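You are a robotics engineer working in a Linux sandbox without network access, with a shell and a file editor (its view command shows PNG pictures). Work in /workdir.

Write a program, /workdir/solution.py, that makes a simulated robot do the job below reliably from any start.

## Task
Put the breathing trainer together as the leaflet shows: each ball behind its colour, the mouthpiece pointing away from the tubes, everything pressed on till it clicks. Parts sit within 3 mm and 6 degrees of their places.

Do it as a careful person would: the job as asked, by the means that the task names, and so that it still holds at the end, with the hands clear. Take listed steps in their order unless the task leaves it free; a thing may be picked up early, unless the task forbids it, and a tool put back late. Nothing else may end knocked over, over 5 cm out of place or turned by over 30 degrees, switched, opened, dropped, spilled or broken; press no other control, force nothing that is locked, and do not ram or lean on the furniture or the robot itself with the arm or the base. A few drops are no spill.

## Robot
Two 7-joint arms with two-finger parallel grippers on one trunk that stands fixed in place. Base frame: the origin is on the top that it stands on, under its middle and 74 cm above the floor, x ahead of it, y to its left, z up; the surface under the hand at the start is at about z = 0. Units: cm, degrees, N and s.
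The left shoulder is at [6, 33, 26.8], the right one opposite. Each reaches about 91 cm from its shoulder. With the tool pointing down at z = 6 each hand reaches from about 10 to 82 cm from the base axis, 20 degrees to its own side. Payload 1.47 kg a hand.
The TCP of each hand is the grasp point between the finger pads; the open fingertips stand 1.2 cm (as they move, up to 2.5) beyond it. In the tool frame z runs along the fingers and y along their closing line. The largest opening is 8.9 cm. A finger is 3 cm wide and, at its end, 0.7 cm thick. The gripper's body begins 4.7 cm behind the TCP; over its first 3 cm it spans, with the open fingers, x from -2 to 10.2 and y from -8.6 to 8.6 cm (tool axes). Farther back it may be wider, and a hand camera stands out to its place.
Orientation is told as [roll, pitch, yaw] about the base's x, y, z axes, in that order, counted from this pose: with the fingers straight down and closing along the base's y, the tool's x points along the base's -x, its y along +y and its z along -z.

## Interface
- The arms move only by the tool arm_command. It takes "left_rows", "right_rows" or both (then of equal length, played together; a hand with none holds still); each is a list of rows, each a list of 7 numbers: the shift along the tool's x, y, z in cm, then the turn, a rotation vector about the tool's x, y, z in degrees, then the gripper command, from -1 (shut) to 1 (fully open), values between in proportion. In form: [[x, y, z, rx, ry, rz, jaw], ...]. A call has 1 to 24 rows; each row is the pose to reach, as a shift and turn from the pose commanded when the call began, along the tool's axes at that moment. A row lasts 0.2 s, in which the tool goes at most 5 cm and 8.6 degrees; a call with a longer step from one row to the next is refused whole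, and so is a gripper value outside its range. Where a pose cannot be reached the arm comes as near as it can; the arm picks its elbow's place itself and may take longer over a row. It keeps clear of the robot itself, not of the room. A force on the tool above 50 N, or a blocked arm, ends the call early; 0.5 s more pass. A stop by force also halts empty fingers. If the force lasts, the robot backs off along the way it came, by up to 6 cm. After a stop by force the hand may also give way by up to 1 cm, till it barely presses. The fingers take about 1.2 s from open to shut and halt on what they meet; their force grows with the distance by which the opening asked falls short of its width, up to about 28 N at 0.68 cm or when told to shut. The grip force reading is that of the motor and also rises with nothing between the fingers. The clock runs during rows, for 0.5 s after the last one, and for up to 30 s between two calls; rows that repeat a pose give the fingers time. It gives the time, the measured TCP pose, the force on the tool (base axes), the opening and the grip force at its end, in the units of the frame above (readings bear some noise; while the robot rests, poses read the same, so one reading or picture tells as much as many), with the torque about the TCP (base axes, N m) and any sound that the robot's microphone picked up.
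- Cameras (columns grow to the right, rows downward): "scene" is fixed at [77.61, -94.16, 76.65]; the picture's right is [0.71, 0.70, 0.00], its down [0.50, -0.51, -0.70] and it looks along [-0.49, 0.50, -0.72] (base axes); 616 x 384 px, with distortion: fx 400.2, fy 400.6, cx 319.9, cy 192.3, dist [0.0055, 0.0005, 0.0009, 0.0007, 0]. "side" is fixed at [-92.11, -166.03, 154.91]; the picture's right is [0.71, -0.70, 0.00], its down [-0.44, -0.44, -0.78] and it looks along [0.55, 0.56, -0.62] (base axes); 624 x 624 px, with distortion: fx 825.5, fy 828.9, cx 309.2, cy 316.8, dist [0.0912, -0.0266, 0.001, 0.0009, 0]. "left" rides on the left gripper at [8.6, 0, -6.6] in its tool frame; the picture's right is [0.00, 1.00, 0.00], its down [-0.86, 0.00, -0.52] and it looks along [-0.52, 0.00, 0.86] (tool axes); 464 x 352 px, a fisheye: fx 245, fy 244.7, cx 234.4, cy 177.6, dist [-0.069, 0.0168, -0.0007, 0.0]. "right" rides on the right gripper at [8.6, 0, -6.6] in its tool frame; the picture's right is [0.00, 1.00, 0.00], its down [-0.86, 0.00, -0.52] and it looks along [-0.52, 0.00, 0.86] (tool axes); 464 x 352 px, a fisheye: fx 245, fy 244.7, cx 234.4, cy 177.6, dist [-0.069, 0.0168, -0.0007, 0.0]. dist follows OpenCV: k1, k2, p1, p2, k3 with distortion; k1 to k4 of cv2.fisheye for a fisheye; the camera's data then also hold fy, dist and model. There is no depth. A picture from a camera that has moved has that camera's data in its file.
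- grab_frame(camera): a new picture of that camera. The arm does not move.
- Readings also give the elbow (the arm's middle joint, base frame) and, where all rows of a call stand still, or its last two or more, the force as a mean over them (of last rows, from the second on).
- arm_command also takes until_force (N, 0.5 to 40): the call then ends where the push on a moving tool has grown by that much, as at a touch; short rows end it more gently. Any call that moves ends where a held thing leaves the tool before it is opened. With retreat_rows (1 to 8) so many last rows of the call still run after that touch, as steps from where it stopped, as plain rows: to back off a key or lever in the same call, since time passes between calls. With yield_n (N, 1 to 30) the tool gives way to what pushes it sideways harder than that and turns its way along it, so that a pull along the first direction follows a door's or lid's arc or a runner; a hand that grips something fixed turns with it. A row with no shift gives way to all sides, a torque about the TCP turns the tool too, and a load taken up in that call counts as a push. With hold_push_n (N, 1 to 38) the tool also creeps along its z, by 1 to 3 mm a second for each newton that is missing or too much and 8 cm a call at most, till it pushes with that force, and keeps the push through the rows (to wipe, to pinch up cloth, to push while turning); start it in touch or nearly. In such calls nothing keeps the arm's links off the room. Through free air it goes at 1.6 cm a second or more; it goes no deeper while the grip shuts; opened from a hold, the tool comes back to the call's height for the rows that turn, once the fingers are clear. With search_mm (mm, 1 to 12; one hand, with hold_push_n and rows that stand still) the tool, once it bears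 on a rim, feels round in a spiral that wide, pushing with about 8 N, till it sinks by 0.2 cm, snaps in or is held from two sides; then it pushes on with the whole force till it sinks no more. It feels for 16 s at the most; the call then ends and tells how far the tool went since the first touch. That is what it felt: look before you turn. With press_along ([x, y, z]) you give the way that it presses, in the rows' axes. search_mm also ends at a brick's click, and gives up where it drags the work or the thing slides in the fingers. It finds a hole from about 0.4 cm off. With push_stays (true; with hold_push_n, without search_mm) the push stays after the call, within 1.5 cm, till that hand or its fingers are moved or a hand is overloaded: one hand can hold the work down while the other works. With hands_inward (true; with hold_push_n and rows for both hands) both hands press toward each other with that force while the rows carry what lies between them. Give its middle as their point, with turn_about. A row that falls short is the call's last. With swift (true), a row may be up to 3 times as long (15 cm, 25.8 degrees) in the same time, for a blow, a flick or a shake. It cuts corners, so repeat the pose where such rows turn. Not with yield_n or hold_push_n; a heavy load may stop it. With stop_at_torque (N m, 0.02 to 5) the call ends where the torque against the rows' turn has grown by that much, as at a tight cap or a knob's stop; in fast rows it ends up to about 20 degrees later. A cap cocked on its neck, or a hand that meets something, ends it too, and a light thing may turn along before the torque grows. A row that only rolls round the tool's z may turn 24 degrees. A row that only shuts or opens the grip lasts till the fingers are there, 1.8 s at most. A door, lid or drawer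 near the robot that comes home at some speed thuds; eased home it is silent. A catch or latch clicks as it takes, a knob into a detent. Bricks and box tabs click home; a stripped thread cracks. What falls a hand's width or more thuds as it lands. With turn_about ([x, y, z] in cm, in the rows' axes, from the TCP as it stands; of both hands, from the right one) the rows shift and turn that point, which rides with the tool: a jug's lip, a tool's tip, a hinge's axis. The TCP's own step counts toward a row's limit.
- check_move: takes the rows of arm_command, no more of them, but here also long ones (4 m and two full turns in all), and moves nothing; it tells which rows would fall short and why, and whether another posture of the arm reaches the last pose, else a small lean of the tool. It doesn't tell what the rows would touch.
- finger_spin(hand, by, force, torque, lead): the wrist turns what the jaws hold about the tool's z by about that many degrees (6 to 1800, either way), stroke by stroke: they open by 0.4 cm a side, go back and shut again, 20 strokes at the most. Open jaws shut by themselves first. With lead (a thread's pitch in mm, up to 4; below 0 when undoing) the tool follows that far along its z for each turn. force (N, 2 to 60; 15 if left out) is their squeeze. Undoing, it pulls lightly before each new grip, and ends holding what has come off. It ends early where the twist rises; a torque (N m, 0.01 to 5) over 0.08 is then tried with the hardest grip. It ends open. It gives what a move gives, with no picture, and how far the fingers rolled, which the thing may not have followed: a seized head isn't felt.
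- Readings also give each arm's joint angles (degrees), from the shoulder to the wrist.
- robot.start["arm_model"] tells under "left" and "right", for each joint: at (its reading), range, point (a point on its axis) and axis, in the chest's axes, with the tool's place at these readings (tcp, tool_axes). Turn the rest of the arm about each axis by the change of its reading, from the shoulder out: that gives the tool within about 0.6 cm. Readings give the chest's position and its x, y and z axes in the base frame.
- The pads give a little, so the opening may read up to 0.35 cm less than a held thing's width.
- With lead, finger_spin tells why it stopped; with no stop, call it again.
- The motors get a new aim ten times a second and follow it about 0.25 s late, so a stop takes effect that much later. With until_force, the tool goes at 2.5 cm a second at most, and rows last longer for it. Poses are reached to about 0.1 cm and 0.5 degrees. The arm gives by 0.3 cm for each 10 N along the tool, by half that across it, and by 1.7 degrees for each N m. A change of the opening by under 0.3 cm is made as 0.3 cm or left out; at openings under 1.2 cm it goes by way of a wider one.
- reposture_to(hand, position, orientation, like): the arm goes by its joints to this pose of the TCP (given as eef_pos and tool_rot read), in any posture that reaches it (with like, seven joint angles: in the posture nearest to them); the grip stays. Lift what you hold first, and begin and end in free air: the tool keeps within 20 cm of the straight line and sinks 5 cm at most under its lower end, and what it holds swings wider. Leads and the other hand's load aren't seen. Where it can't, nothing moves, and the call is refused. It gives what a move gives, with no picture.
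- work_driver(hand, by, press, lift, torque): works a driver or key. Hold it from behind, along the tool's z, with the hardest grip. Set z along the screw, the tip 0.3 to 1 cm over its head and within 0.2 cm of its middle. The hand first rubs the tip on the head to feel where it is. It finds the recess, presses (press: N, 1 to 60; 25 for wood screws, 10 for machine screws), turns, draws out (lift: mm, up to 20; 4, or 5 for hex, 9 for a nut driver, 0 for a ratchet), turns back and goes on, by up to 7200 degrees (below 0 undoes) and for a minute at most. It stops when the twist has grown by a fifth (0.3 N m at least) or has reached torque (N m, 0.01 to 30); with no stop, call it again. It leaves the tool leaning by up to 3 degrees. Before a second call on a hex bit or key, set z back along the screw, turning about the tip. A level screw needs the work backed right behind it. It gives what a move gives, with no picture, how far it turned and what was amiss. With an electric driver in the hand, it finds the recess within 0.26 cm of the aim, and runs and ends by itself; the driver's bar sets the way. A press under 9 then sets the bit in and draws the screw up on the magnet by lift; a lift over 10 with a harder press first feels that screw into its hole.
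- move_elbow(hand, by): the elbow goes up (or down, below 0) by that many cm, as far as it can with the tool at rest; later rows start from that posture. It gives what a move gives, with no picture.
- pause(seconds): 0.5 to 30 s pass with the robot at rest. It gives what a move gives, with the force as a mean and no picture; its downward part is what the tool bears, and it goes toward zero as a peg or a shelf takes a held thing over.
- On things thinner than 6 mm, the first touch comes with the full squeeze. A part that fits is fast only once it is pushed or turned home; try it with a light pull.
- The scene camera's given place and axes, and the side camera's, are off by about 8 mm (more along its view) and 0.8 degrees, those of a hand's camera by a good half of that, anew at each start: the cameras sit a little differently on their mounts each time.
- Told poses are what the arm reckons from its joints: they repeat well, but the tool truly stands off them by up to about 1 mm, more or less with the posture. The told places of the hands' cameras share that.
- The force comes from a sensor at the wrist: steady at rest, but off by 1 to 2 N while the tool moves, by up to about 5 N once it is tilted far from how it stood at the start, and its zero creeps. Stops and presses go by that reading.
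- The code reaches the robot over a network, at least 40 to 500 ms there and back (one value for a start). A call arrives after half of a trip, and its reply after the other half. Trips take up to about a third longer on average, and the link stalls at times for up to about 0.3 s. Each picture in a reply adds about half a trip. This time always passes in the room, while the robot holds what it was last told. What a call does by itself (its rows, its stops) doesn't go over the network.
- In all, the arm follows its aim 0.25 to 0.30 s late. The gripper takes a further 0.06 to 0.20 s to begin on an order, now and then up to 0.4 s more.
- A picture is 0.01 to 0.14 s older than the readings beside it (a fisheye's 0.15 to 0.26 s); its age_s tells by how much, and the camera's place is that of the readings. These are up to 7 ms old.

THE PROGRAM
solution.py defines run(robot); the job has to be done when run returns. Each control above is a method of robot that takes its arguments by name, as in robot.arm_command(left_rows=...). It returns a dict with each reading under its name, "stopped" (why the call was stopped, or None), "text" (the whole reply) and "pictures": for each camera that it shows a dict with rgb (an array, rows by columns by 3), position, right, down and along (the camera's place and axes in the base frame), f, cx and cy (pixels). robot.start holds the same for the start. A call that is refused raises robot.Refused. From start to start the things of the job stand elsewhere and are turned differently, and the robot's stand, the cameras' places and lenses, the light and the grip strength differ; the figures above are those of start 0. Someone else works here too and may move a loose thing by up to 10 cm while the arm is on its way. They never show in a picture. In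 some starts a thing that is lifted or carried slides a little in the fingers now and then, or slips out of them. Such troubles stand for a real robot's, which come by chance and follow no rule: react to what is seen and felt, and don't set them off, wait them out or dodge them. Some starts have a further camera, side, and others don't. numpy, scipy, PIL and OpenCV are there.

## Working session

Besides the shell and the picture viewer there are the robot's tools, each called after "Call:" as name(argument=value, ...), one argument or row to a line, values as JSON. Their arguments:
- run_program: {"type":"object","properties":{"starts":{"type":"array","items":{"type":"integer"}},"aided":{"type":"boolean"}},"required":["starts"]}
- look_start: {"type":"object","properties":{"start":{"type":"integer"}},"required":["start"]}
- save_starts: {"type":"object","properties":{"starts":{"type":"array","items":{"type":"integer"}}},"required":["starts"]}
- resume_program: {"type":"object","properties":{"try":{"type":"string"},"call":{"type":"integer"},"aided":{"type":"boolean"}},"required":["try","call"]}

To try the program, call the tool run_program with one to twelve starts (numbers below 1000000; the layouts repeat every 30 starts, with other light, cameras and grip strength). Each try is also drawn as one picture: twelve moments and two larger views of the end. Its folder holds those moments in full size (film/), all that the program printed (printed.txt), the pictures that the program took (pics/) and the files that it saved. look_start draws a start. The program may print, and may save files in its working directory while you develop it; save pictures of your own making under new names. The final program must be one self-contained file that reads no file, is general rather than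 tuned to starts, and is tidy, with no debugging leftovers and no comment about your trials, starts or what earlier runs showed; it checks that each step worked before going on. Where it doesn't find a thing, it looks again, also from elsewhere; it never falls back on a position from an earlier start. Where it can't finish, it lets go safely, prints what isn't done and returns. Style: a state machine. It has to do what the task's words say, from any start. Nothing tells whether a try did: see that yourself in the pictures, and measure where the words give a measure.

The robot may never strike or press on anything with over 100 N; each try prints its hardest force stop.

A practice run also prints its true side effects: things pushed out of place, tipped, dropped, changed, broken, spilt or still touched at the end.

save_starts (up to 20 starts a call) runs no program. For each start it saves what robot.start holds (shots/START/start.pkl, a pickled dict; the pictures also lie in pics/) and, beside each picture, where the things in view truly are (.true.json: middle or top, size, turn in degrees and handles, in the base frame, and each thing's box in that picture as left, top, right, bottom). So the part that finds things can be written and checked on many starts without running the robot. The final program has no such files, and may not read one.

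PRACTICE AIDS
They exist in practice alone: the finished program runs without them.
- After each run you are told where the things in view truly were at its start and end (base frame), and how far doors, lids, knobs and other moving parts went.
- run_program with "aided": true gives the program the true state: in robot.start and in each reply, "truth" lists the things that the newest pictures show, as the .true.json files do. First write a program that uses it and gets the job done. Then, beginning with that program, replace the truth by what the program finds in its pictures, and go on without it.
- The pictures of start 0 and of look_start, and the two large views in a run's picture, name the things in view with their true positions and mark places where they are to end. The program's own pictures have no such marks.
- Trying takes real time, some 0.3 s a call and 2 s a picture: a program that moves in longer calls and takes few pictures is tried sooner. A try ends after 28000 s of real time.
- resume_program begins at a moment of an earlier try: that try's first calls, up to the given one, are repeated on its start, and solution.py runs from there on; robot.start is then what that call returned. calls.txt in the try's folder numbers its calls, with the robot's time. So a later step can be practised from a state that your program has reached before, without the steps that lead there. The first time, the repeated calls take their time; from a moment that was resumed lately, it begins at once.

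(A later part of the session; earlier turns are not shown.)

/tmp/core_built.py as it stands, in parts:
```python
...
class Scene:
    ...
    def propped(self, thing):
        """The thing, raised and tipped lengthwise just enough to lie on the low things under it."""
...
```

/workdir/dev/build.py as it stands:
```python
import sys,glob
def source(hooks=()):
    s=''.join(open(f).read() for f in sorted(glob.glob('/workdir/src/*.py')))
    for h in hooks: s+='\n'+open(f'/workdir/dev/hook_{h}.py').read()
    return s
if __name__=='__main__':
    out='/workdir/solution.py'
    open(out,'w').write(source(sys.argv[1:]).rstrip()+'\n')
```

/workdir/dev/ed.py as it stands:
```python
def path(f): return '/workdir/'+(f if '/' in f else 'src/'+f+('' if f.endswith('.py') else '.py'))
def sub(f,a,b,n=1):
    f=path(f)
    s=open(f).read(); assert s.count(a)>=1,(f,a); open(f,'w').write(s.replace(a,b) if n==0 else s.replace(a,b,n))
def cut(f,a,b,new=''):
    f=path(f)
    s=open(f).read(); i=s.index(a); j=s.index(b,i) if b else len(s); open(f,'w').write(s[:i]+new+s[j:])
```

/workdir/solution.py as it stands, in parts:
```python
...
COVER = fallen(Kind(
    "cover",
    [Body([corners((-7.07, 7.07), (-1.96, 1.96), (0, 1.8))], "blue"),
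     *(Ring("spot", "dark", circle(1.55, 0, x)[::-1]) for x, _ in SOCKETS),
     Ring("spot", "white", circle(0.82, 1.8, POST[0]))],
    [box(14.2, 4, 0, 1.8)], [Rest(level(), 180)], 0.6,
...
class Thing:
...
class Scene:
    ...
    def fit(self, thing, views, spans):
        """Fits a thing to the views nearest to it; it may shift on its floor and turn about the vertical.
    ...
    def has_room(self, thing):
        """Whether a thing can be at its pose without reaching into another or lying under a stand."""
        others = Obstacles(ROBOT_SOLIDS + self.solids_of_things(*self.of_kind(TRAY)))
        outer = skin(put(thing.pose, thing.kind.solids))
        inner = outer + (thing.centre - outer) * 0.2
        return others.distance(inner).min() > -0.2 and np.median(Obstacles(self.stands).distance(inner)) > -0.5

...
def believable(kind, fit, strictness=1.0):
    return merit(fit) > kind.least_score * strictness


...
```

```bash
cd /workdir; cat src/h_job.py
```

```text
# ---------------------------------------------------------------- the job

SURVEY_SPOTS = ((26, -74), (33, -56), (24, -38), (33, -20), (24, -2), (30, 12))
EXTRA_FORCES = (5, 8, 13)
DRAG_FORCE = 15
PROBES_A_TRY = 5
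MOST_TRIES = 4
MOST_SETBACKS = 14


class State(Enum):
    PREPARE = auto()
    SURVEY = auto()
    STUDY_BASE = auto()
    FIND_LEAFLET = auto()
    CHOOSE = auto()
    FIND = auto()
    VERIFY = auto()
    NUDGE = auto()
    PICK = auto()
    CARRY = auto()
    ALIGN = auto()
    DROP_IN = auto()
    FEEL = auto()
    SQUARE_UP = auto()
    PRESS_ON = auto()
    SET_DOWN = auto()
    CHECK = auto()
    PUSH_HOME = auto()
    STUDY_SEAT = auto()
    REFASTEN = auto()
    RECOVER = auto()
    INSPECT = auto()
    GIVE_UP = auto()
    DONE = auto()


def outward(point):
    """The heading at which the camera stands beyond a point, seen from the arm's foot."""
    return bearing(np.subtract(point[:2], SHOULDER[:2]))


def dot_colours(base, views):
    """The colours of the base's three dots, in the order of the sockets."""
    dots = apply(base.pose, [(*dot, DOT_TOP) for dot in DOTS])
    strength = {colour: sum(read(view.channel(colour), view.pixels(dots)).clip(0) for view in views)
                for colour in COLOURS}
    return max(permutations(COLOURS), key=lambda order: sum(strength[colour][i] for i, colour in enumerate(order)))


class Job:
    """The state machine. Each state is a method that returns the next state."""

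    def __init__(self, robot):
        self.robot, self.arm, self.lens, self.scene = robot, Arm(robot), Lens(robot.start), Scene()
        self.survey_views = []
        self.steps = []
        self.plan = None
        self.hold = None
        self.place = None
        self.sought = None
        self.searches = {}
        self.doubted = None
        self.dropped = False
        self.maybe_in_seat = False
        self.setbacks = 0
        self.failed = []
        self.tries = 0
        self.presses = 0

    def run(self):
        state = State.PREPARE
        while state is not State.DONE:
            try:
                state = getattr(self, state.name.lower())()
            except (Trouble, self.robot.Refused) as trouble:
                print(f"{state.name.lower()}: {trouble}")
                self.setbacks += 1
                state = State.RECOVER if self.setbacks <= MOST_SETBACKS else State.GIVE_UP

    # ---- helpers

    @property
    def step(self):
        return self.steps[len(self.scene.seated)]

    @property
    def base(self):
        return self.scene.of_kind(BASE)[0]

    def wanted(self, kind):
        """How many things of a kind should be lying about."""
        left = sum(step.kind is kind for step in self.steps[len(self.scene.seated):])
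        held = bool(self.hold) and self.plan.thing.kind is kind
        return (1 if kind is BASE or kind is TRAY else left) - held

    def hand(self):
        gap = round(self.arm.gap, 1)
        return laden(gap, self.hold.kind, self.hold.pose) if self.hold else hand_balls(gap)

    def way_obstacles(self):
        low = self.hold and carry_height(self.hold.kind) < TALLEST
        return Obstacles(self.scene.solids()) if low else self.scene.overhead()

    def swing_to(self, joints):
        travel(self.arm, joints, self.hand(), self.way_obstacles())

    def rise(self):
        """Goes straight up till the hand and its load are over everything."""
        rise = max(rise_for(self.arm.tool, self.hand(), carry_height(self.hold.kind) if self.hold else TALLEST),
                   rise_for(self.arm.tool, hand_balls(round(self.arm.gap, 1)), TALLEST))
        if rise > 0.3:
            self.arm.reach(shifted(self.arm.tool, UP * rise), within=1.0)

    def look(self, in_doubt=False):
        """Takes a picture, and with it measures how a held part sits."""
        view = View(self.arm.picture(), self.lens, self.arm.gap)
        if self.hold:
            self.hold.update(view, self.scene.blockers(), in_doubt)
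            view.blockers += bodies_at(view.tool @ self.hold.pose, self.hold.kind.shape)
        return view

    def look_at(self, point, headings, distance, slant):
        """The views of a point from about each of the headings, as far as the arm can get there."""
        views = []
        for heading in headings:
            for joints in view_postures(point, heading, distance, slant, self.hand(), self.way_obstacles())[:15:5]:
                with suppress(NoWay):
                    self.swing_to(joints)
                    views.append(self.look())
                    break
        return views

    def look_at_seat(self, headings):
        """Views of the present step's seat, from headings in the base's frame."""
        centre = apply(self.base.pose @ self.step.seat, self.step.kind.shape[0].centre)
        views = self.look_at(centre, np.add(bearing(self.base.pose[:3, 0]), headings), 22, 40)
        self.follow(self.base, views)
        return views

    def look_over_table(self, aside=0):
        spots = SURVEY_SPOTS if self.arm.tool[1, 3] < SHOULDER[1] else SURVEY_SPOTS[::-1]
        return [view for spot in spots for view in self.look_at(np.r_[spot, 0], [outward(spot) / 2 + aside], 42, 0)]

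    def search(self, places):
        """Ever wider looks for something that may be at one of some places, as (views, area) pairs."""
        for headings, place in product(np.array([(-50, 50), (140, -140)]), places):
            yield self.look_at(np.r_[place[:2], 4], outward(place) + headings, 27, 22), around(place, 16)
        yield self.look_over_table(), TABLE_AREA
        cells = self.scene.grid.points()[10::22, 10::22][ndimage.maximum_filter(self.scene.bare, 9)[10::22, 10::22]]
        for cell in sorted(cells[cells[:, 0] < 50], key=lambda cell: norm(cell - (places or cells)[0])):
            yield self.look_at(cell + 4 * UP, [outward(cell)], 28, 15), around(cell, 13)

    def miss(self, thing):
        """Forgets a thing that is not where it was, and has it looked for. A false find counts as no setback."""
        self.scene.forget(thing)
        if thing.is_sure:
            self.searches.pop(thing.kind.name, None)
        else:
            self.setbacks -= 1
        raise Trouble(f"the {thing.kind.name} is not where it was")

    def follow(self, thing, views):
        """Measures a thing anew; the last of the views must show it."""
        if not self.scene.track(thing, views):
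            self.miss(thing)

    def aim(self):
        """The tool pose that brings the held part to its place."""
        return (self.base.pose if self.plan.to_seat else np.eye(4)) @ self.place @ inv(self.hold.pose)

    def height(self):
        """How far the held part is above its place."""
        return self.arm.tool[2, 3] - self.aim()[2, 3]

    def let_go(self):
        self.arm.ease_off()
        width, self.hold = self.hold.grip.width, None
        self.arm.open_to(width + RELEASE)
        self.rise()

    def push_on(self, step):
        """Presses with the shut fingertips on the part in a step's seat, if they can get at it."""
        kind, self.arm.clicked = step.kind, False
        visit = plan_push(kind, self.base.pose @ step.seat, Obstacles(self.scene.solids()))
        if visit:
            place = inv(self.base.pose) @ visit.tool
            self.arm.open_to(0)
            self.swing_to(visit.hover)
            self.follow(self.base, [self.look()])
            self.arm.reach(shifted(self.base.pose @ place, UP * kind.entry), TOUCH)
            self.arm.sink(kind.entry + 1.0, kind.force + EXTRA_FORCES[-1])
            self.rise()

    def put_off_step(self):
        """Moves the present step behind the others for the same kind of part."""
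        now = len(self.scene.seated)
        self.steps.insert(now + self.wanted(self.step.kind), self.steps.pop(now))

    def step_done(self):
        self.scene.seated.append(self.step)
        self.dropped, self.maybe_in_seat, self.setbacks, self.failed = False, False, 0, []
        return State.CHOOSE

    # ---- states

    def prepare(self):
        self.arm.rise_and_park_left()
        return State.SURVEY

    def survey(self):
        views = self.survey_views = self.look_over_table()
        self.lens.cast = colour_cast(views)
        self.scene.map_table(views)
        self.scene.update(views, TABLE_AREA, [(BASE, 1)])
        return State.CHOOSE

    def study_base(self):
        """Looks at the base from all round, to learn the dots' colours and how the camera sits."""
        base, views = self.base, []
        for heading, distance, slant in ((-170, 24, 20), (-90, 24, 20), (0, 24, 20), (-90, 38, 0)):
            views += self.look_at(base.centre, [bearing(base.pose[:3, 0]) + heading], distance, slant)
        fit = fit_shape(BASE.shape, base.pose, views, ON_FLOOR, spans=(32, 24, 16, 12, 8, 4, 3, 2), calibrate=True)
        if not believable(BASE, fit, 1.45):
            self.lens.offset = np.eye(4)
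            self.miss(base)
        base.pose = fit.pose
        self.steps = leaflet_steps(dot_colours(base, views))
        kinds = [TRAY, COVER, FILTER, MOUTHPIECE, *BALLS.values()]
        self.scene.update(self.survey_views, TABLE_AREA, [(kind, 1) for kind in kinds])
        return State.FIND_LEAFLET if self.scene.stands is UNKNOWN_STANDS else State.CHOOSE

    def find_leaflet(self):
        """Maps the table again from other places. Till the leaflet is found, the whole back of the table is shunned."""
        self.scene.map_table(self.survey_views + self.look_over_table(aside=45))
        return State.CHOOSE

    def choose(self):
        if self.setbacks > MOST_SETBACKS:
            return State.GIVE_UP
        if not self.scene.of_kind(BASE) and not (self.hold and self.plan.thing.kind is BASE):
            self.sought = BASE
            return State.FIND
        if not self.steps:
            return State.STUDY_BASE
        if self.hold:
            return State.CARRY
        if self.maybe_in_seat:
            return State.CHECK
        if self.arm.popped:
            return State.REFASTEN
        if len(self.scene.seated) == len(self.steps):
            return State.INSPECT
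        things = self.scene.of_kind(self.step.kind)
        if self.dropped or not things:
            self.sought, self.dropped = self.step.kind, False
            return State.FIND
        things.sort(key=lambda thing: apart(thing.pose, self.base.pose))
        for thing in things:
            self.plan = (thing.is_sure or thing.is_upright) and plan_next(self.scene, thing, self.steps, self.failed)
            if not (thing.is_sure or self.plan and self.plan.to_seat):
                self.doubted = thing
                return State.VERIFY
            if self.plan:
                return State.PICK if self.plan.route.grip.width else State.NUDGE
        self.miss(things[0])

    def find(self):
        """Goes on with the search for a kind of thing; it is begun afresh after each pick."""
        name = self.sought.name
        kinds = [BASE, TRAY, COVER, FILTER, MOUTHPIECE, *BALLS.values(), TUBE] if self.steps else [BASE]
        places = [self.scene.last_seen[name]] if name in self.scene.last_seen else []
        if TRAY_TOP in self.sought.rests[0].floors:
            places += [tray.centre for tray in self.scene.of_kind(TRAY)]
        for views, area in self.searches.setdefault(name, self.search(places)):
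            self.scene.update(views, area, [(kind, self.wanted(kind)) for kind in kinds])
            if self.scene.of_kind(self.sought):
                return State.CHOOSE
        self.searches.clear()
        self.scene.mirages.clear()
        self.setbacks += MOST_SETBACKS // 3
        raise Trouble(f"the {name} is nowhere to be seen")

    def verify(self):
        """Has a close look at a thing before anything is moved for its sake."""
        thing = self.doubted
        views = self.look_at(thing.centre, outward(thing.centre) + np.array([-100, 0, 100]), 20, 22)
        if not self.scene.study(thing, views):
            self.miss(thing)
        return State.CHOOSE

    def nudge(self):
        """Pushes or draws a part along the table, out of a place where the fingers cannot take it."""
        thing, route = self.plan.thing, self.plan.route
        shift = route.place.tool[:3, 3] - route.pick.tool[:3, 3]
        self.arm.open_to(0)
        self.swing_to(route.pick.hover)
        self.follow(thing, [self.look()])
        self.arm.land(route.pick.tool)
        if route.grip is ON_TOP:
            self.arm.bear_down(route.grip.sink, np.zeros(3))
            self.arm.glide(shifted(self.arm.tool, shift), DRAG_FORCE)
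        else:
            self.arm.glide(shifted(self.arm.tool, shift), TOUCH)
            self.arm.glide(shifted(self.arm.tool, -unit(shift) / 2), TOUCH)
        thing.pose = shifted(thing.pose, (self.arm.tool - route.pick.tool)[:3, 3] * (1, 1, 0))
        thing.is_sure, self.doubted = False, thing
        self.setbacks += 1
        self.rise()
        return State.VERIFY

    def pick(self):
        thing, route = self.plan.thing, self.plan.route
        hold = inv(route.pick.tool) @ route.pick.part
        self.failed.append(route.pick.tool)
        self.arm.open_to(route.grip.width + OPENING)
        self.swing_to(route.pick.hover)
        views = [self.look()]
        self.follow(thing, views)
        if apart(thing.pose @ inv(hold), route.pick.tool) > 0.8:
            raise Trouble(f"the {thing.kind.name} has shifted")
        top = skin(put(thing.pose, route.kind.solids))[:, 2].max()
        tool = thing.pose @ inv(hold)
        self.arm.reach(shifted(tool, UP * rise_for(tool, self.hand(), top - 0.5)), TOUCH)
        self.follow(thing, views + [self.look()])
        self.arm.land(thing.pose @ inv(hold))
        self.arm.close_on(route.grip.width, 0.04 if thing.kind.form == "ball" else 0.3)
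        self.failed.pop()
        hold = inv(self.arm.tool) @ thing.pose
        hold = shifted(hold, apply(hold, route.grip.point) * (0, -1, 0))
        self.hold = Hold(route, hold, self.look(), self.scene.blockers(thing))
        self.tries = self.presses = 0
        self.scene.take(thing)
        self.searches.clear()
        self.rise()
        return State.CARRY

    def carry(self):
        """Takes the held part over its place. One that was pressed in vain is offered another seat, if there is one."""
        self.look(in_doubt=self.tries > 0)
        if self.presses:
            self.put_off_step()
        self.tries, self.presses = self.tries + 1, 0
        hold, route, visit = self.hold, self.plan.route, None
        goal = self.base.pose @ self.step.release if self.plan.to_seat else route.place.part
        if self.tries <= MOST_TRIES and not self.arm.popped:
            obstacles = Obstacles(self.scene.solids())
            visit = plan_place(hold.kind, hold.grip, hold.pose, goal, obstacles, SLACK, self.failed)
        if not visit:
            self.plan = self.plan._replace(to_seat=False)
            back = route.pick._replace(part=route.pick.tool @ hold.pose)
            visit = self.tries <= MOST_TRIES + 2 and plan_parking(self.scene, hold, self.arm.tool[:3, 3]) or back
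        self.failed.append(visit.tool)
        self.place = inv(self.base.pose) @ visit.part if self.plan.to_seat else visit.part
        self.swing_to(visit.hover)
        return State.ALIGN if self.plan.to_seat else State.SET_DOWN

    def align(self):
        kind, hovering = self.step.kind, self.aim()
        views = [self.look()]
        self.follow(self.base, views)
        if norm(step_between(hovering, self.aim()) * (1, 1, 1, 0.15, 0.15, 0.15)) > 1.2:
            raise Trouble(f"the base or the {kind.name} has shifted")
        self.arm.reach(shifted(self.aim(), UP * (kind.entry + 1.4)), TOUCH)
        self.follow(self.base, views + [self.look()])
        return State.FEEL if kind.force else State.DROP_IN

    def drop_in(self):
        self.arm.land(self.aim())
        self.follow(self.base, [self.look()])
        if apart(self.arm.tool, self.aim()) > 0.6:
            raise Trouble(f"the {self.hold.kind.name} is not over its tube")
        self.maybe_in_seat = True
        self.let_go()
        return State.CHECK

    def feel(self):
        """Lowers the part at one spot after another till it enters its seat."""
        kind, probes = self.step.kind, []
        self.arm.clicked, rim = False, kind.entry
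        for _ in range(PROBES_A_TRY * self.tries):
            tip = self.hold.pose[:3, 3]
            over = shifted(self.aim(), np.r_[next_probe(probes), rim + (0.4 if probes else 0.75)])
            self.arm.reach(over, TOUCH, within=0.08, tip=tip)
            bearing_point = self.arm.bear_down(self.height() + 0.5, tip)
            if self.height() < -0.7:
                raise Trouble(f"the {kind.name} met nothing at its seat")
            if self.arm.popped:
                raise Trouble("a part has come loose")
            if self.arm.clicked or self.height() < rim - ENTERED:
                return State.SQUARE_UP if self.hold.grip.rolls and not self.arm.clicked else State.PRESS_ON
            place = apply(self.arm.tool, tip) - apply(self.aim(), tip)
            probes.append(Probe(place[:2], place[2], bearing_point * kind.hint))
            rim = max(rim, place[2])
            self.arm.glide(shifted(self.arm.tool, UP * (rim + 0.7 - self.height())))
            self.look()
        raise Trouble(f"the {kind.name} did not find its seat")

    def square_up(self):
        """Turns an entered part about its foot till it stands straight and points the right way."""
        kind = self.step.kind
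        for _ in range(4):
            self.arm.ease_off()
            self.follow(self.base, [self.look()])
            part = self.arm.tool @ self.hold.pose
            miss = step_between(self.base.pose @ self.place, part)
            entered = norm(miss[:2]) < 0.5 and miss[2] < kind.entry - ENTERED / 2 and norm(miss[3:5]) < 8
            if self.arm.clicked or entered and norm(miss[3:]) < 2:
                return State.PRESS_ON
            if not entered:
                raise Trouble(f"the {kind.name} is not in its seat")
            self.arm.glide(part @ pose(turn=rot_vector(-miss[3:])) @ inv(self.hold.pose))
        raise Trouble(f"the {kind.name} does not stand straight")

    def press_on(self):
        """Presses, harder each time, till the part clicks."""
        kind = self.step.kind
        if not self.arm.clicked and self.presses < len(EXTRA_FORCES):
            force = kind.force + EXTRA_FORCES[self.presses]
            self.presses += 1
            self.arm.sink(max(self.height(), 0) + 0.15, force - max(self.arm.force[2], 0))
            if not self.arm.clicked:
                return State.SQUARE_UP
        if not self.arm.clicked and self.wanted(kind):
            raise Trouble(f"the {kind.name} does not click in this seat")
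        self.maybe_in_seat = True
        self.let_go()
        return self.step_done() if self.arm.clicked else State.CHECK

    def set_down(self):
        thing = self.plan.thing
        self.look()
        self.arm.reach(shifted(self.aim(), UP * 2), TOUCH)
        self.look()
        if self.arm.glide(shifted(self.aim(), UP * 0.7), TOUCH) and not self.arm.sink(2.0, 2.5):
            raise Trouble(f"the {thing.kind.name} did not come to rest")
        thing.pose = self.place
        self.scene.add(thing)
        self.setbacks += 1
        self.failed.pop()
        self.doubted, is_doubtful = thing, thing.kind is not BASE and not self.hold.was_seen
        self.let_go()
        return State.VERIFY if is_doubtful else State.CHOOSE

    def check(self):
        """Looks whether a part that has left the hand without a click is in its seat."""
        if any(self.scene.shows_in_seat(self.step, self.look_at_seat([heading])) for heading in (-90, -120)):
            return State.PUSH_HOME if self.step.kind.force else self.step_done()
        return State.STUDY_SEAT

    def push_home(self):
        """Presses on a part that stands in its seat."""
        self.setbacks += 1
        self.push_on(self.step)
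        return self.step_done() if self.arm.clicked else State.STUDY_SEAT

    def study_seat(self):
        """Looks whether a part that is not home is stuck at its seat, and so has to be taken out again."""
        step = self.step
        if step.kind.force:
            self.scene.spot_stuck(step, self.look_at_seat([-145, -35]))
        self.scene.last_seen.setdefault(step.kind.name, apply(self.base.pose, step.seat[:3, 3]))
        self.maybe_in_seat = False
        return State.CHOOSE

    def refasten(self):
        """Presses once more on each seated part that can be got at, since one of them has come loose."""
        for step in self.scene.seated:
            if step.kind.force:
                self.push_on(step)
        self.arm.popped = False
        return State.CHOOSE

    def recover(self):
        if self.hold and not self.arm.held_width:
            self.scene.last_seen[self.plan.thing.kind.name] = apply(self.arm.tool, self.hold.pose[:3, 3])
            self.hold, self.dropped, self.maybe_in_seat = None, True, self.plan.to_seat
        if not self.hold and self.arm.jaw == -1 and self.arm.gap > 0.5:
            self.arm.open_to(self.arm.gap + RELEASE)
        try:
            self.rise()
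        except Trouble:
            self.arm.glide(shifted(self.arm.tool, rot_z(outward(self.arm.tool[:3, 3])) @ ALONG_X), TOUCH)
            raise
        return State.CHOOSE if self.survey_views else State.PREPARE

    def inspect(self):
        """Looks the whole trainer over."""
        views = self.look_at(self.base.centre + 5 * UP, bearing(self.base.pose[:3, 0]) + np.array([-130, -50]), 24, 35)
        self.follow(self.base, views)
        doubtful = ", ".join(step.name for step in self.steps if not self.scene.shows_in_seat(step, views))
        print("All steps are made." + f" The last look could not confirm: {doubtful}." * bool(doubtful))
        return State.DONE

    def give_up(self):
        """Puts down what is held, takes the hand clear and tells what is left."""
        with suppress(Trouble, self.robot.Refused):
            visit = self.hold and self.arm.held_width and plan_parking(self.scene, self.hold, self.arm.tool[:3, 3])
            if visit:
                self.rise()
                self.swing_to(visit.hover)
        with suppress(Trouble, self.robot.Refused):
            if self.hold and self.arm.held_width:
                self.arm.glide(shifted(self.arm.tool, -UP * self.arm.tool[2, 3]), touch=3)
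        with suppress(Trouble, self.robot.Refused):
            self.hold = None
            self.arm.open_to(self.arm.gap + RELEASE)
            self.rise()
        print("Not done:", ", ".join(step.name for step in self.steps[len(self.scene.seated):]) or "everything")
        return State.DONE


def run(robot):
    Job(robot).run()
```

```bash
cd /workdir; cat src/f_scene.py
```

```text
# ---------------------------------------------------------------- what is on the table

TABLE_AREA = ((-6.0, -96.0), (72.0, 36.0))
SURE_TABLE = ((12.0, -48.0), (42.0, -2.0))
WIDE_PATCH = 800
TALLEST = 14.5
LEAFLET_WIDTH = 42.0
LEAFLET_TILT = 30.3
LEAFLET_LENGTH = 31.0
UNKNOWN_STANDS = [box(60, 160, 0, 27, 72, -30)]
ON_FLOOR = np.array([1.0, 1.0, 0, 0, 0, 10])
NEAR_FLOOR = ON_FLOOR + (0, 0, 0.4, 0, 0, 0)
TIPPED = NEAR_FLOOR + (0, 0, 0, 4, 4, 0)
ASKEW = np.vstack([np.zeros(3), circle(6, count=4), circle(16, count=6), 30 * UP, -30 * UP])
LEAST_SEEN = 20
BALL_PAINT = -0.02
ACROSS_SIGHT = unit(np.cross(ALONG_Y, -CAMERA[:3, 3]))


def around(point, reach):
    return point[:2] - reach, point[:2] + reach


def colour_cast(views):
    """The table's colour as the camera renders it; the pictures are divided by it."""
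    cells = Grid(*SURE_TABLE, 1.0).points().reshape(-1, 3)
    samples = []
    for view in views:
        pixels = view.pixels(cells)
        pixels = pixels[view.shows(pixels) & unblocked(view.camera[:3, 3], cells, view.blockers)].astype(int)
        samples.append(view.picture["rgb"][pixels[:, 1], pixels[:, 0]] + 1.0)
    colours = np.vstack(samples)
    return np.median(colours / colours.mean(axis=1, keepdims=True), axis=0)


def bare_table(grid, views):
    """The cells that some view shows as part of the table's wide, even top."""
    (x0, y0), (x1, y1) = SURE_TABLE
    seeds = (grid.x > x0) & (grid.x < x1) & (grid.y > y0) & (grid.y < y1)
    bare, patches = np.zeros(seeds.shape, bool), []
    for view in views:
        shades = np.log(view.picture["rgb"] + 8.0).transpose(2, 0, 1)
        even = np.max([ndimage.gaussian_gradient_magnitude(shade, 1.3) for shade in shades], axis=0) < 0.016
        even &= abs(view.channel("blue")) < 0.12
        labels = ndimage.label(ndimage.binary_opening(even, iterations=2))[0]
        labels, weight = grid.project(view, labels.astype(np.float32), 0.0)
        patches.append(np.where((weight > 0.04) & (labels == labels.round()), labels, 0).astype(int))
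    for labels in patches * 2:
        size, seeded, votes = (np.bincount(labels[cells & (labels > 0)], minlength=labels.max() + 1)
                               for cells in (True, seeds, seeds | bare))
        bare |= ((votes > max(0.25 * votes.max(), 40)) | (seeded > 20) & (size > WIDE_PATCH))[labels]
    return bare


def stands(grid, bare):
    """The leaflet and other sheets that stand at the back, found as long straight borders of the bare table."""
    along = np.linspace(-0.5, 0.5, 21) * (LEAFLET_WIDTH - 2)
    end = LEAFLET_WIDTH / 2
    inner = [(x, y) for x in (0, 1, 5) for y in along]
    outer = [(x, y) for x in (-1, -2, -2) for y in along]
    for side in (1, -1):
        inner += [(x, side * (end - 1.5)) for x in range(1, 8)]
        outer += [(x, side * (end + 2)) for x in range(1, 8)]
    yaws = np.arange(-24, 25, 2)
    scores = np.array([grid.contrast(1.0 - bare, inner @ turn.T, [outer @ turn.T], 1.0)
                       for turn in rot_z(yaws)[:, :2, :2]])
    feet = []
    for x, y, layer in grid.peaks(scores * (grid.x > 33) * (grid.x < 58), 20, 0.4):
        if all(abs(y - foot[1, 3]) > LEAFLET_WIDTH for foot in feet):
            feet.append(level(x, y, 0, yaws[layer]))
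    sheet = [box(12, LEAFLET_WIDTH + 2, 0, LEAFLET_LENGTH, 6)]
    found = [solid for foot in feet for solid in put(foot @ pose(turn=rot_y(LEAFLET_TILT)), sheet)]
    return found if any(foot[1, 3] < 5 for foot in feet) else UNKNOWN_STANDS


def tipped_from(rest, kind, frame):
    """About how far a pose is tipped from a rest, in radians."""
    axes = slice(2 if kind.form else 0, 3)
    return norm(rest.pose[2, axes] - frame[2, axes])


def rest_of(kind, frame):
    return min(kind.rests, key=lambda rest: tipped_from(rest, kind, frame))


def settled(kind, frame):
    """A pose, moved up or down to rest on the nearest floor."""
    floors = FLOORS[:1] if kind is BASE or kind is TRAY else FLOORS
    gaps = floors + apply(rest_of(kind, frame).pose, kind.shape[0].centre)[2] - apply(frame, kind.shape[0].centre)[2]
    return shifted(frame, UP * gaps[np.argmin(abs(gaps))])


class Thing:
    def __init__(self, kind, frame):
        self.kind, self.pose = kind, frame
        self.is_sure = False
        self.is_stuck = False

    @property
    def centre(self):
        return apply(self.pose, self.kind.shape[0].centre)

    @property
    def is_upright(self):
        return not self.is_stuck and rest_of(self.kind, self.pose) is self.kind.rests[0]

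    def count_in(self, things):
        """How many of some things are of this one's kind and at its place."""
        return sum(other.kind is self.kind and norm(other.centre - self.centre) < 3.3 for other in things)


def bodies_of(things):
    return [pair for thing in things if thing.kind is not TRAY for pair in bodies_at(thing.pose, thing.kind.shape)]


class Scene:
    """Where things are, as far as that is known. Seated parts ride on the base."""

    def __init__(self):
        self.grid = Grid(*TABLE_AREA, 0.75)
        self.bare = np.zeros(self.grid.x.shape, bool)
        self.stands = UNKNOWN_STANDS
        self.loose = []
        self.seated = []
        self.pegs = []
        self.last_seen = {}
        self.mirages = []

    def of_kind(self, kind):
        return [thing for thing in self.loose if thing.kind is kind]

    def riders(self, thing):
        return [Thing(step.kind, thing.pose @ step.seat) for step in self.seated if thing.kind is BASE]

    def things(self, *without):
        return [one for thing in self.loose if thing not in without for one in (thing, *self.riders(thing))]

    def solids_of_things(self, *without):
        things = self.things(*without)
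        pegs = self.pegs if any(thing.kind is TRAY for thing in things) else []
        return pegs + [solid for thing in things for solid in put(thing.pose, thing.kind.solids)]

    def solids(self, *without):
        return ROBOT_SOLIDS + self.stands + self.solids_of_things(*without)

    def overhead(self):
        """The obstacles for moves that pass over everything on the table, wherever it may be by now."""
        return Obstacles(ROBOT_SOLIDS + self.stands + [box(300, 300, -5, TALLEST)])

    def blockers(self, *without):
        return bodies_of(self.things(*without))

    def supposing(self, thing, frame):
        """The scene as it would be with a thing at another pose."""
        scene = copy(self)
        scene.loose = [Thing(one.kind, frame) if one is thing else one for one in self.loose]
        return scene

    def add(self, thing):
        """Notes a thing; the table under it counts as bare for when it has gone."""
        self.loose.append(thing)
        self.bare |= Obstacles(put(thing.pose, thing.kind.solids)).distance(self.grid.points(0.5)) < 2.5

    def take(self, thing):
        """Notes that a thing is in the hand. A tube that stood on the tray leaves its peg bare."""
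        self.loose.remove(thing)
        if thing.kind is TUBE and thing.is_upright and thing.pose[2, 3] > TRAY_TOP / 2:
            self.pegs += put(thing.pose, [cylinder(1.2, 0, 1.4)])
        thing.is_stuck = False

    def forget(self, thing):
        self.loose.remove(thing)
        if thing.kind is TRAY:
            self.pegs = []
        if thing.is_sure or thing.kind.name not in self.last_seen:
            self.last_seen[thing.kind.name] = thing.centre
        if not thing.is_sure:
            self.mirages.append(thing)

    def clearance(self, without):
        """For each cell: how far it is from anything that stands on the table, and from the table's edge."""
        to_unknown = ndimage.distance_transform_edt(np.pad(self.bare, 1))[1:-1, 1:-1] * self.grid.cell
        return np.minimum(to_unknown, Obstacles(self.solids(without)).distance(self.grid.points(0.5)))

    def map_table(self, views):
        self.bare |= bare_table(self.grid, views)
        self.stands = stands(self.grid, self.bare)

    def fit(self, thing, views, spans):
        """Fits a thing to the views nearest to it; it may shift on its floor and turn about the vertical.

        Two or more views also tell which floor that is, and how far a fallen thing is tipped.
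        """
        kind, rest = thing.kind, rest_of(thing.kind, thing.pose)
        shape, spins = rest.shape or kind.shape, (1, 1, 1, 1, 1, rest.period > 0)
        nearest = sorted(views, key=lambda view: apart(view.camera, thing.pose))[:3]
        blockers = bodies_of(self.things(thing) + self.riders(thing))
        if len(views) == 1 and kind is not BASE:
            return fit_shape(shape, thing.pose, nearest, ON_FLOOR * spins, blockers, spans)
        freedom = NEAR_FLOOR * spins if thing.is_upright else TIPPED
        free = fit_shape(shape, thing.pose, nearest, freedom, blockers, spans)
        if thing.is_stuck or tipped_from(rest, kind, free.pose) > 0.1 or not believable(kind, free, 0.6):
            return free
        resting = fit_shape(shape, settled(kind, free.pose), nearest, ON_FLOOR * spins, blockers, spans[-2:])
        return free._replace(pose=resting.pose)

    def track(self, thing, views):
        """Corrects a thing's pose by the views; False if the last of them should show it there and does not."""
        fit = self.fit(thing, views[-1:], (10, 5, 2))
        if not believable(thing.kind, fit, 0.85):
            shows_faintly = believable(thing.kind, fit, 0.65) and apart(fit.pose, thing.pose) < 0.5
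            return thing.is_sure and (shows_faintly or fit.seen < LEAST_SEEN)
        if len(views) > 1:
            joint = self.fit(thing, views, (6, 3, 2))
            fit = joint if joint.score > 0.75 * fit.score else fit
        thing.pose, thing.is_sure = fit.pose, True
        return True

    def has_room(self, thing):
        """Whether a thing can be at its pose without reaching into another or lying under a stand."""
        others = Obstacles(ROBOT_SOLIDS + self.solids_of_things(*self.of_kind(TRAY)))
        outer = skin(put(thing.pose, thing.kind.solids))
        inner = outer + (thing.centre - outer) * 0.2
        return others.distance(inner).min() > -0.2 and np.median(Obstacles(self.stands).distance(inner)) > -0.5

    def propped(self, thing):
        """The thing, raised and tipped lengthwise just enough to lie on the low things under it."""
        low = Obstacles([box(300, 300, -5, 0), *(solid for solid in self.solids_of_things() if solid.frame[2, 3] < 2)])
        points = skin(put(thing.pose, thing.kind.solids))
        across = np.cross(UP, np.linalg.svd((points - thing.centre) * (1, 1, 0))[2][0])
        moves = (pose(thing.centre + UP * rise, rot_vector(across * tip)) @ pose(-thing.centre)
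                 for rise, tip in product(np.arange(0, 2.4, 0.15), sorted(range(-24, 25, 2), key=abs)))
        clear = (move for move in moves if low.distance(apply(move, points)).min() > -0.15)
        return Thing(thing.kind, next(clear, np.eye(4)) @ thing.pose)

    def on_pegs(self, views):
        """Fits of a tube on each place where the tray may have a peg, by the view that shows it best."""
        tubes = [Thing(TUBE, tray.pose @ level(*peg, TRAY_TOP)) for tray in self.of_kind(TRAY) for peg in PEG_PLACES]
        return [max((self.fit(tube, [view], (6, 4, 2)) for view in views), key=merit) for tube in tubes]

    def spot(self, kind, views, area):
        """The things of a kind that the views show and that are not noted yet, the likeliest first."""
        fits = [self.fit(Thing(kind, guess), views, (6, 4, 2)) for rest in kind.rests for floor in rest.floors
                for guess in likely_poses(rest.shape or kind.shape, rest, floor, views, self.blockers(), area)]
        likely = [Thing(kind, fit.pose) for fit in fits if believable(kind, fit, 0.6)]
        fits += [self.fit(self.propped(thing), views, (8, 4, 2))
                 for thing in likely if not (thing.is_upright and kind is not COVER or self.has_room(thing))]
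        fits = (self.on_pegs(views) if kind is TUBE else []) + sorted(fits, key=standing, reverse=True)
        found = []
        for fit in fits:
            thing = Thing(kind, fit.pose)
            if not thing.count_in(self.things() + found) and self.has_room(thing):
                if believable(kind, fit):
                    found.append(thing)
                elif believable(kind, fit, 0.6) and kind is not TUBE:
                    self.last_seen.setdefault(kind.name, thing.centre)
        return [thing for thing in found if thing.count_in(self.mirages) < 2]

    def spot_stuck(self, step, views):
        """Notes a step's part if the views show it at its seat, straight or askew."""
        kind, blockers = step.kind, self.blockers()
        mouth = self.of_kind(BASE)[0].pose @ shifted(step.seat, UP * kind.entry / 2)
        fit = max((fit_shape(kind.shape, mouth @ pose(turn=rot_vector(turn)), views,
                             TIPPED * (1, 1, 1, 1, 1, not kind.form), blockers, (12, 8, 4, 2)) for turn in ASKEW),
                  key=merit)
        thing = Thing(kind, fit.pose)
        if believable(kind, fit, 1.3) and apart(fit.pose, mouth) < 1.5 and not thing.count_in(self.things()):
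            thing.is_sure = thing.is_stuck = True
            self.add(thing)

    def study(self, thing, views):
        """Finds out afresh how a thing lies; False if the views do not show it at about its place."""
        kind = thing.kind
        self.loose.remove(thing)
        guesses = [level(*thing.centre[:2], floor, yaw) @ rest.pose
                   for rest in kind.rests for floor in rest.floors for yaw in range(0, rest.period or 1, 30)]
        guesses += [thing.pose, *(other.pose for other in self.spot(kind, views, around(thing.centre, 5)))]
        fits = [self.fit(Thing(kind, guess), views, (12, 8, 4, 2)) for guess in guesses]
        fits = [fit for fit in fits if believable(kind, fit) and thing.count_in([Thing(kind, fit.pose)])]
        self.loose.append(thing)
        if fits:
            thing.pose, thing.is_sure = max(fits, key=standing).pose, True
        return bool(fits)

    def update(self, views, area, wanted):
        """Brings an area up to date: forgets what has gone, and looks for what is missing of each kind."""
        for kind, count in wanted if views else ():
            for thing in self.of_kind(kind):
                if (area[0] < thing.centre[:2]).all() and (thing.centre[:2] < area[1]).all():
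                    fit = self.fit(thing, views, (6, 4, 2))
                    if fit.seen > 1.5 * LEAST_SEEN and fit.score < kind.least_score / 2:
                        self.forget(thing)
            missing = count - len(self.of_kind(kind))
            for thing in self.spot(kind, views, area)[:missing] if missing > 0 else ():
                self.add(thing)

    def shows_in_seat(self, step, views):
        """Whether the views show a step's part in its seat, straight and the right way round."""
        kind, seat = step.kind, self.of_kind(BASE)[0].pose @ step.seat
        if kind.form == "ball":
            points = apply(seat, np.vstack([circle(0.3, 0.3), circle(0.6, 0.3)]))
            return any(np.median(read(view.channel("paint"), view.pixels(points))) > BALL_PAINT for view in views)
        blockers = [pair for pair in self.blockers() if not np.allclose(pair[0], seat)]
        fit = fit_shape(kind.shape, seat, views, (0.2, 0.2, 0.3, 2, 2, 0 if kind.form else 4), blockers, (5, 3, 2))
        miss = step_between(seat, fit.pose)
        return believable(kind, fit, 0.75) and norm(miss[:2]) < 0.5 and norm(miss[3:]) < 6


def merit(fit):
    return fit.score if fit.seen >= LEAST_SEEN else 0.0


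def standing(fit):
    """Of two ways that a thing may lie, the one that explains more of what is seen stands higher."""
    return merit(fit) * (2 + fit.cues)


def believable(kind, fit, strictness=1.0):
    return merit(fit) > kind.least_score * strictness


class Hold:
    """How a part sits in the fingers: its pose in the tool's frame.

    The camera sees it a little off that pose. This bias is learnt from a first view, before the part is lifted.
    """

    def __init__(self, route, frame, view, blockers):
        self.kind, self.grip, self.pose, self.bias = route.kind, route.grip, frame, np.eye(4)
        self.shape = self.kind.held_shape or self.kind.shape
        first = self._fit(view, blockers, (0.3, 0.2, 0.3, 1, 1, 0 if self.kind.form else 1))
        self.first_score, self.was_seen = first.score, believable(self.kind, first)
        if self.was_seen:
            self.bias = first.pose @ inv(frame)
        self.first_match = self._match(view, blockers) or 1.0

    def _match(self, view, blockers):
        """The share of the part's edges that are still in their place in the picture; None if they are hidden."""
        frame, hits = view.tool @ self.bias @ self.pose, []
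        for piece in self.shape[:1] if self.kind is TUBE else self.shape:
            _, pixels, normals = edge_samples(piece, self.shape, frame, view, blockers)
            if piece.channel and len(pixels):
                hits += list(abs(edge_offsets(view, piece, pixels, normals, 3)) < 1.2)
        return np.mean(hits) if len(hits) > 10 else None

    def _fit(self, view, blockers, freedom, slide=np.eye(4), spans=(6, 3, 2)):
        middle = view.tool @ pose(apply(self.bias @ self.pose, self.grip.point))
        guess = middle @ slide @ inv(middle) @ view.tool @ self.bias @ self.pose
        pivot = middle @ pose(turn=rot_y(bearing(self.pose[(2, 0), 2])))
        turns = self.kind.form != "ball"
        fit = fit_shape(self.shape, guess, [view], np.multiply(freedom, (1, 1, 1, turns, turns, turns)),
                        blockers, spans, pivot)
        return fit._replace(pose=inv(view.tool) @ fit.pose)

    def update(self, view, blockers, in_doubt):
        """Follows a slide between the pads, if the view clearly shows one or there is cause for doubt."""
        match = self._match(view, blockers)
        if match is None or not in_doubt and match > self.first_match * (0.4 if self.kind is TUBE else 0.8):
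            return
        least_slide = 0.15 if match > self.first_match * 0.4 else 0.05
        freedom = (0.15, 0, 0.15, 0, 1.5, 3 * self.grip.rolls)
        best = self._fit(view, blockers, freedom, spans=(10, 5, 2))
        if best.seen >= LEAST_SEEN and best.score < 0.7 * self.first_score:
            for far, tip in product((0, -0.5, 0.5, -1, 1, -1.5, 1.5), (0, -10, 10, -22, 22)):
                fit = self._fit(view, blockers, freedom, pose(far * ACROSS_SIGHT, rot_y(tip)), (10, 5, 2))
                if believable(self.kind, fit) and fit.score > max(best.score + 0.05, 0.8 * self.first_score):
                    best = fit
        frame, marks = inv(self.bias) @ best.pose, [(0, 0, 0), self.grip.point, self.shape[-1].centre]
        slide = norm(apply(frame, marks) - apply(self.pose, marks), axis=1).max()
        if believable(self.kind, best) and slide > least_slide:
            self.pose = frame
```

```bash
cd /workdir; python3 dev/build.py log; cat dev/hook_assume.py; tail -40 runs/050_start275/log.txt | cut -c1-200
```

```text
# practice only: resumes with the first steps taken as done
SEATED=2
_study=Job.study_base
def study_and_assume(s):
    r=_study(s); s.scene.seated=s.steps[:SEATED]; return r
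Job.study_base=study_and_assume
_run=run
def run(robot):
    if 'right' not in robot.start.get('pictures',{}):
        r=robot.pause(seconds=1); robot.start.update(r); robot.start['pictures']=robot.grab_frame(camera='right')['pictures']
    _run(robot)
FIND call 424 t None cpu 190
   spot tube 1 views [0.93 0.39 0.31 0.24 0.22]  []
   spot tube 1 views [1.00 1.00 1.00 0.97 0.22]  []
   spot tube 1 views [1.00 0.45 0.31 0.26 0.23]  ['at [45.57 -9.04 6.40]']
CHOOSE call 433 t None cpu 191
   plan ('tube', True, 'lean 0>0 cost 1.0', '[45.57 -9.04 0.65]', '[15.34 -12.40 1.65]')
PICK call 433 t None cpu 195
   track tube False 0.25/36 at [45.57 -9.04 6.40]
   !! Trouble the tube is not where it was | call 437 tool [45.51 -8.99 26.77] gap 4.44 None None
RECOVER call 437 t None cpu 195
CHOOSE call 437 t None cpu 195
FIND call 437 t None cpu 195
   spot tube 1 views [0.90 0.34 0.32 0.25 0.16]  []
   spot tube 1 views [1.00 0.99 0.99 0.61 0.25]  []
   spot tube 1 views [1.00 1.00 0.90 0.28 0.20]  []
   spot tube 1 views [1.00 0.20 0.20 0.18 0.11]  []
   spot tube 1 views [1.00 0.59 0.58 0.58 0.56]  ['at [47.07 -17.43 6.40]']
CHOOSE call 453 t None cpu 197
   plan ('tube', True, 'lean 0>0 cost 5.7', '[47.07 -17.43 0.65]', '[15.34 -12.40 1.65]')
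PICK call 453 t None cpu 199
   track tube False 0.19/36 at [47.07 -17.43 6.40]
   !! Trouble the tube is not where it was | call 457 tool [47.09 -17.45 26.80] gap 4.44 None None
RECOVER call 457 t None cpu 199
CHOOSE call 457 t None cpu 199
FIND call 457 t None cpu 199
   spot tube 1 views [0.86 0.86 0.80 0.74 0.62]  ['at [22.56 -25.63 5.75]']
CHOOSE call 460 t None cpu 199
   plan ('tube', True, 'lean 11>11 cost 1.5', '[22.56 -25.63 0.00]', '[15.34 -12.40 1.65]')
PICK call 460 t None cpu 205
   track tube False 0.29/24 at [22.56 -25.63 5.75]
   !! Trouble the tube is not where it was | call 464 tool [22.64 -25.58 26.76] gap 4.44 None None
RECOVER call 464 t None cpu 205
CHOOSE call 464 t None cpu 205
FIND call 464 t None cpu 205
   spot tube 1 views [0.21 0.13 0.12 0.11 0.09]  []
   spot tube 1 views [0.55 0.25 0.23 0.21 0.18]  []
   spot tube 1 views [0.96 0.88 0.67 0.51 0.27]  []
   spot tube 1 views [0.79 0.12 0.11 0.09 0.08]  []
   !! Trouble the tube is nowhere to be seen | call 477 tool [0.15 -40.77 32.96] gap 4.44 None None
GIVE_UP call 477 t None cpu 207
```

```bash
cd /workdir/dev; python3 - <<'E'
from ed import *
sub('f_scene','''        likely = [Thing(kind, fit.pose) for fit in fits if believable(kind, fit, 0.6)]
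        fits += [self.fit(self.propped(thing), views, (8, 4, 2))
                 for thing in likely if not (thing.is_upright and kind is not COVER or self.has_room(thing))]
''','''        likely = [Thing(kind, fit.pose) for fit in fits if believable(kind, fit, 0.6)]
        lying = [thing for thing in likely if kind is COVER or not thing.is_upright]
        fits += [self.fit(self.propped(thing), views, (8, 4, 2)) for thing in lying if not self.has_room(thing)]
''')
E
cd /workdir; python3 dev/build.py log; wc -l solution.py
```

```text
2291 solution.py
```

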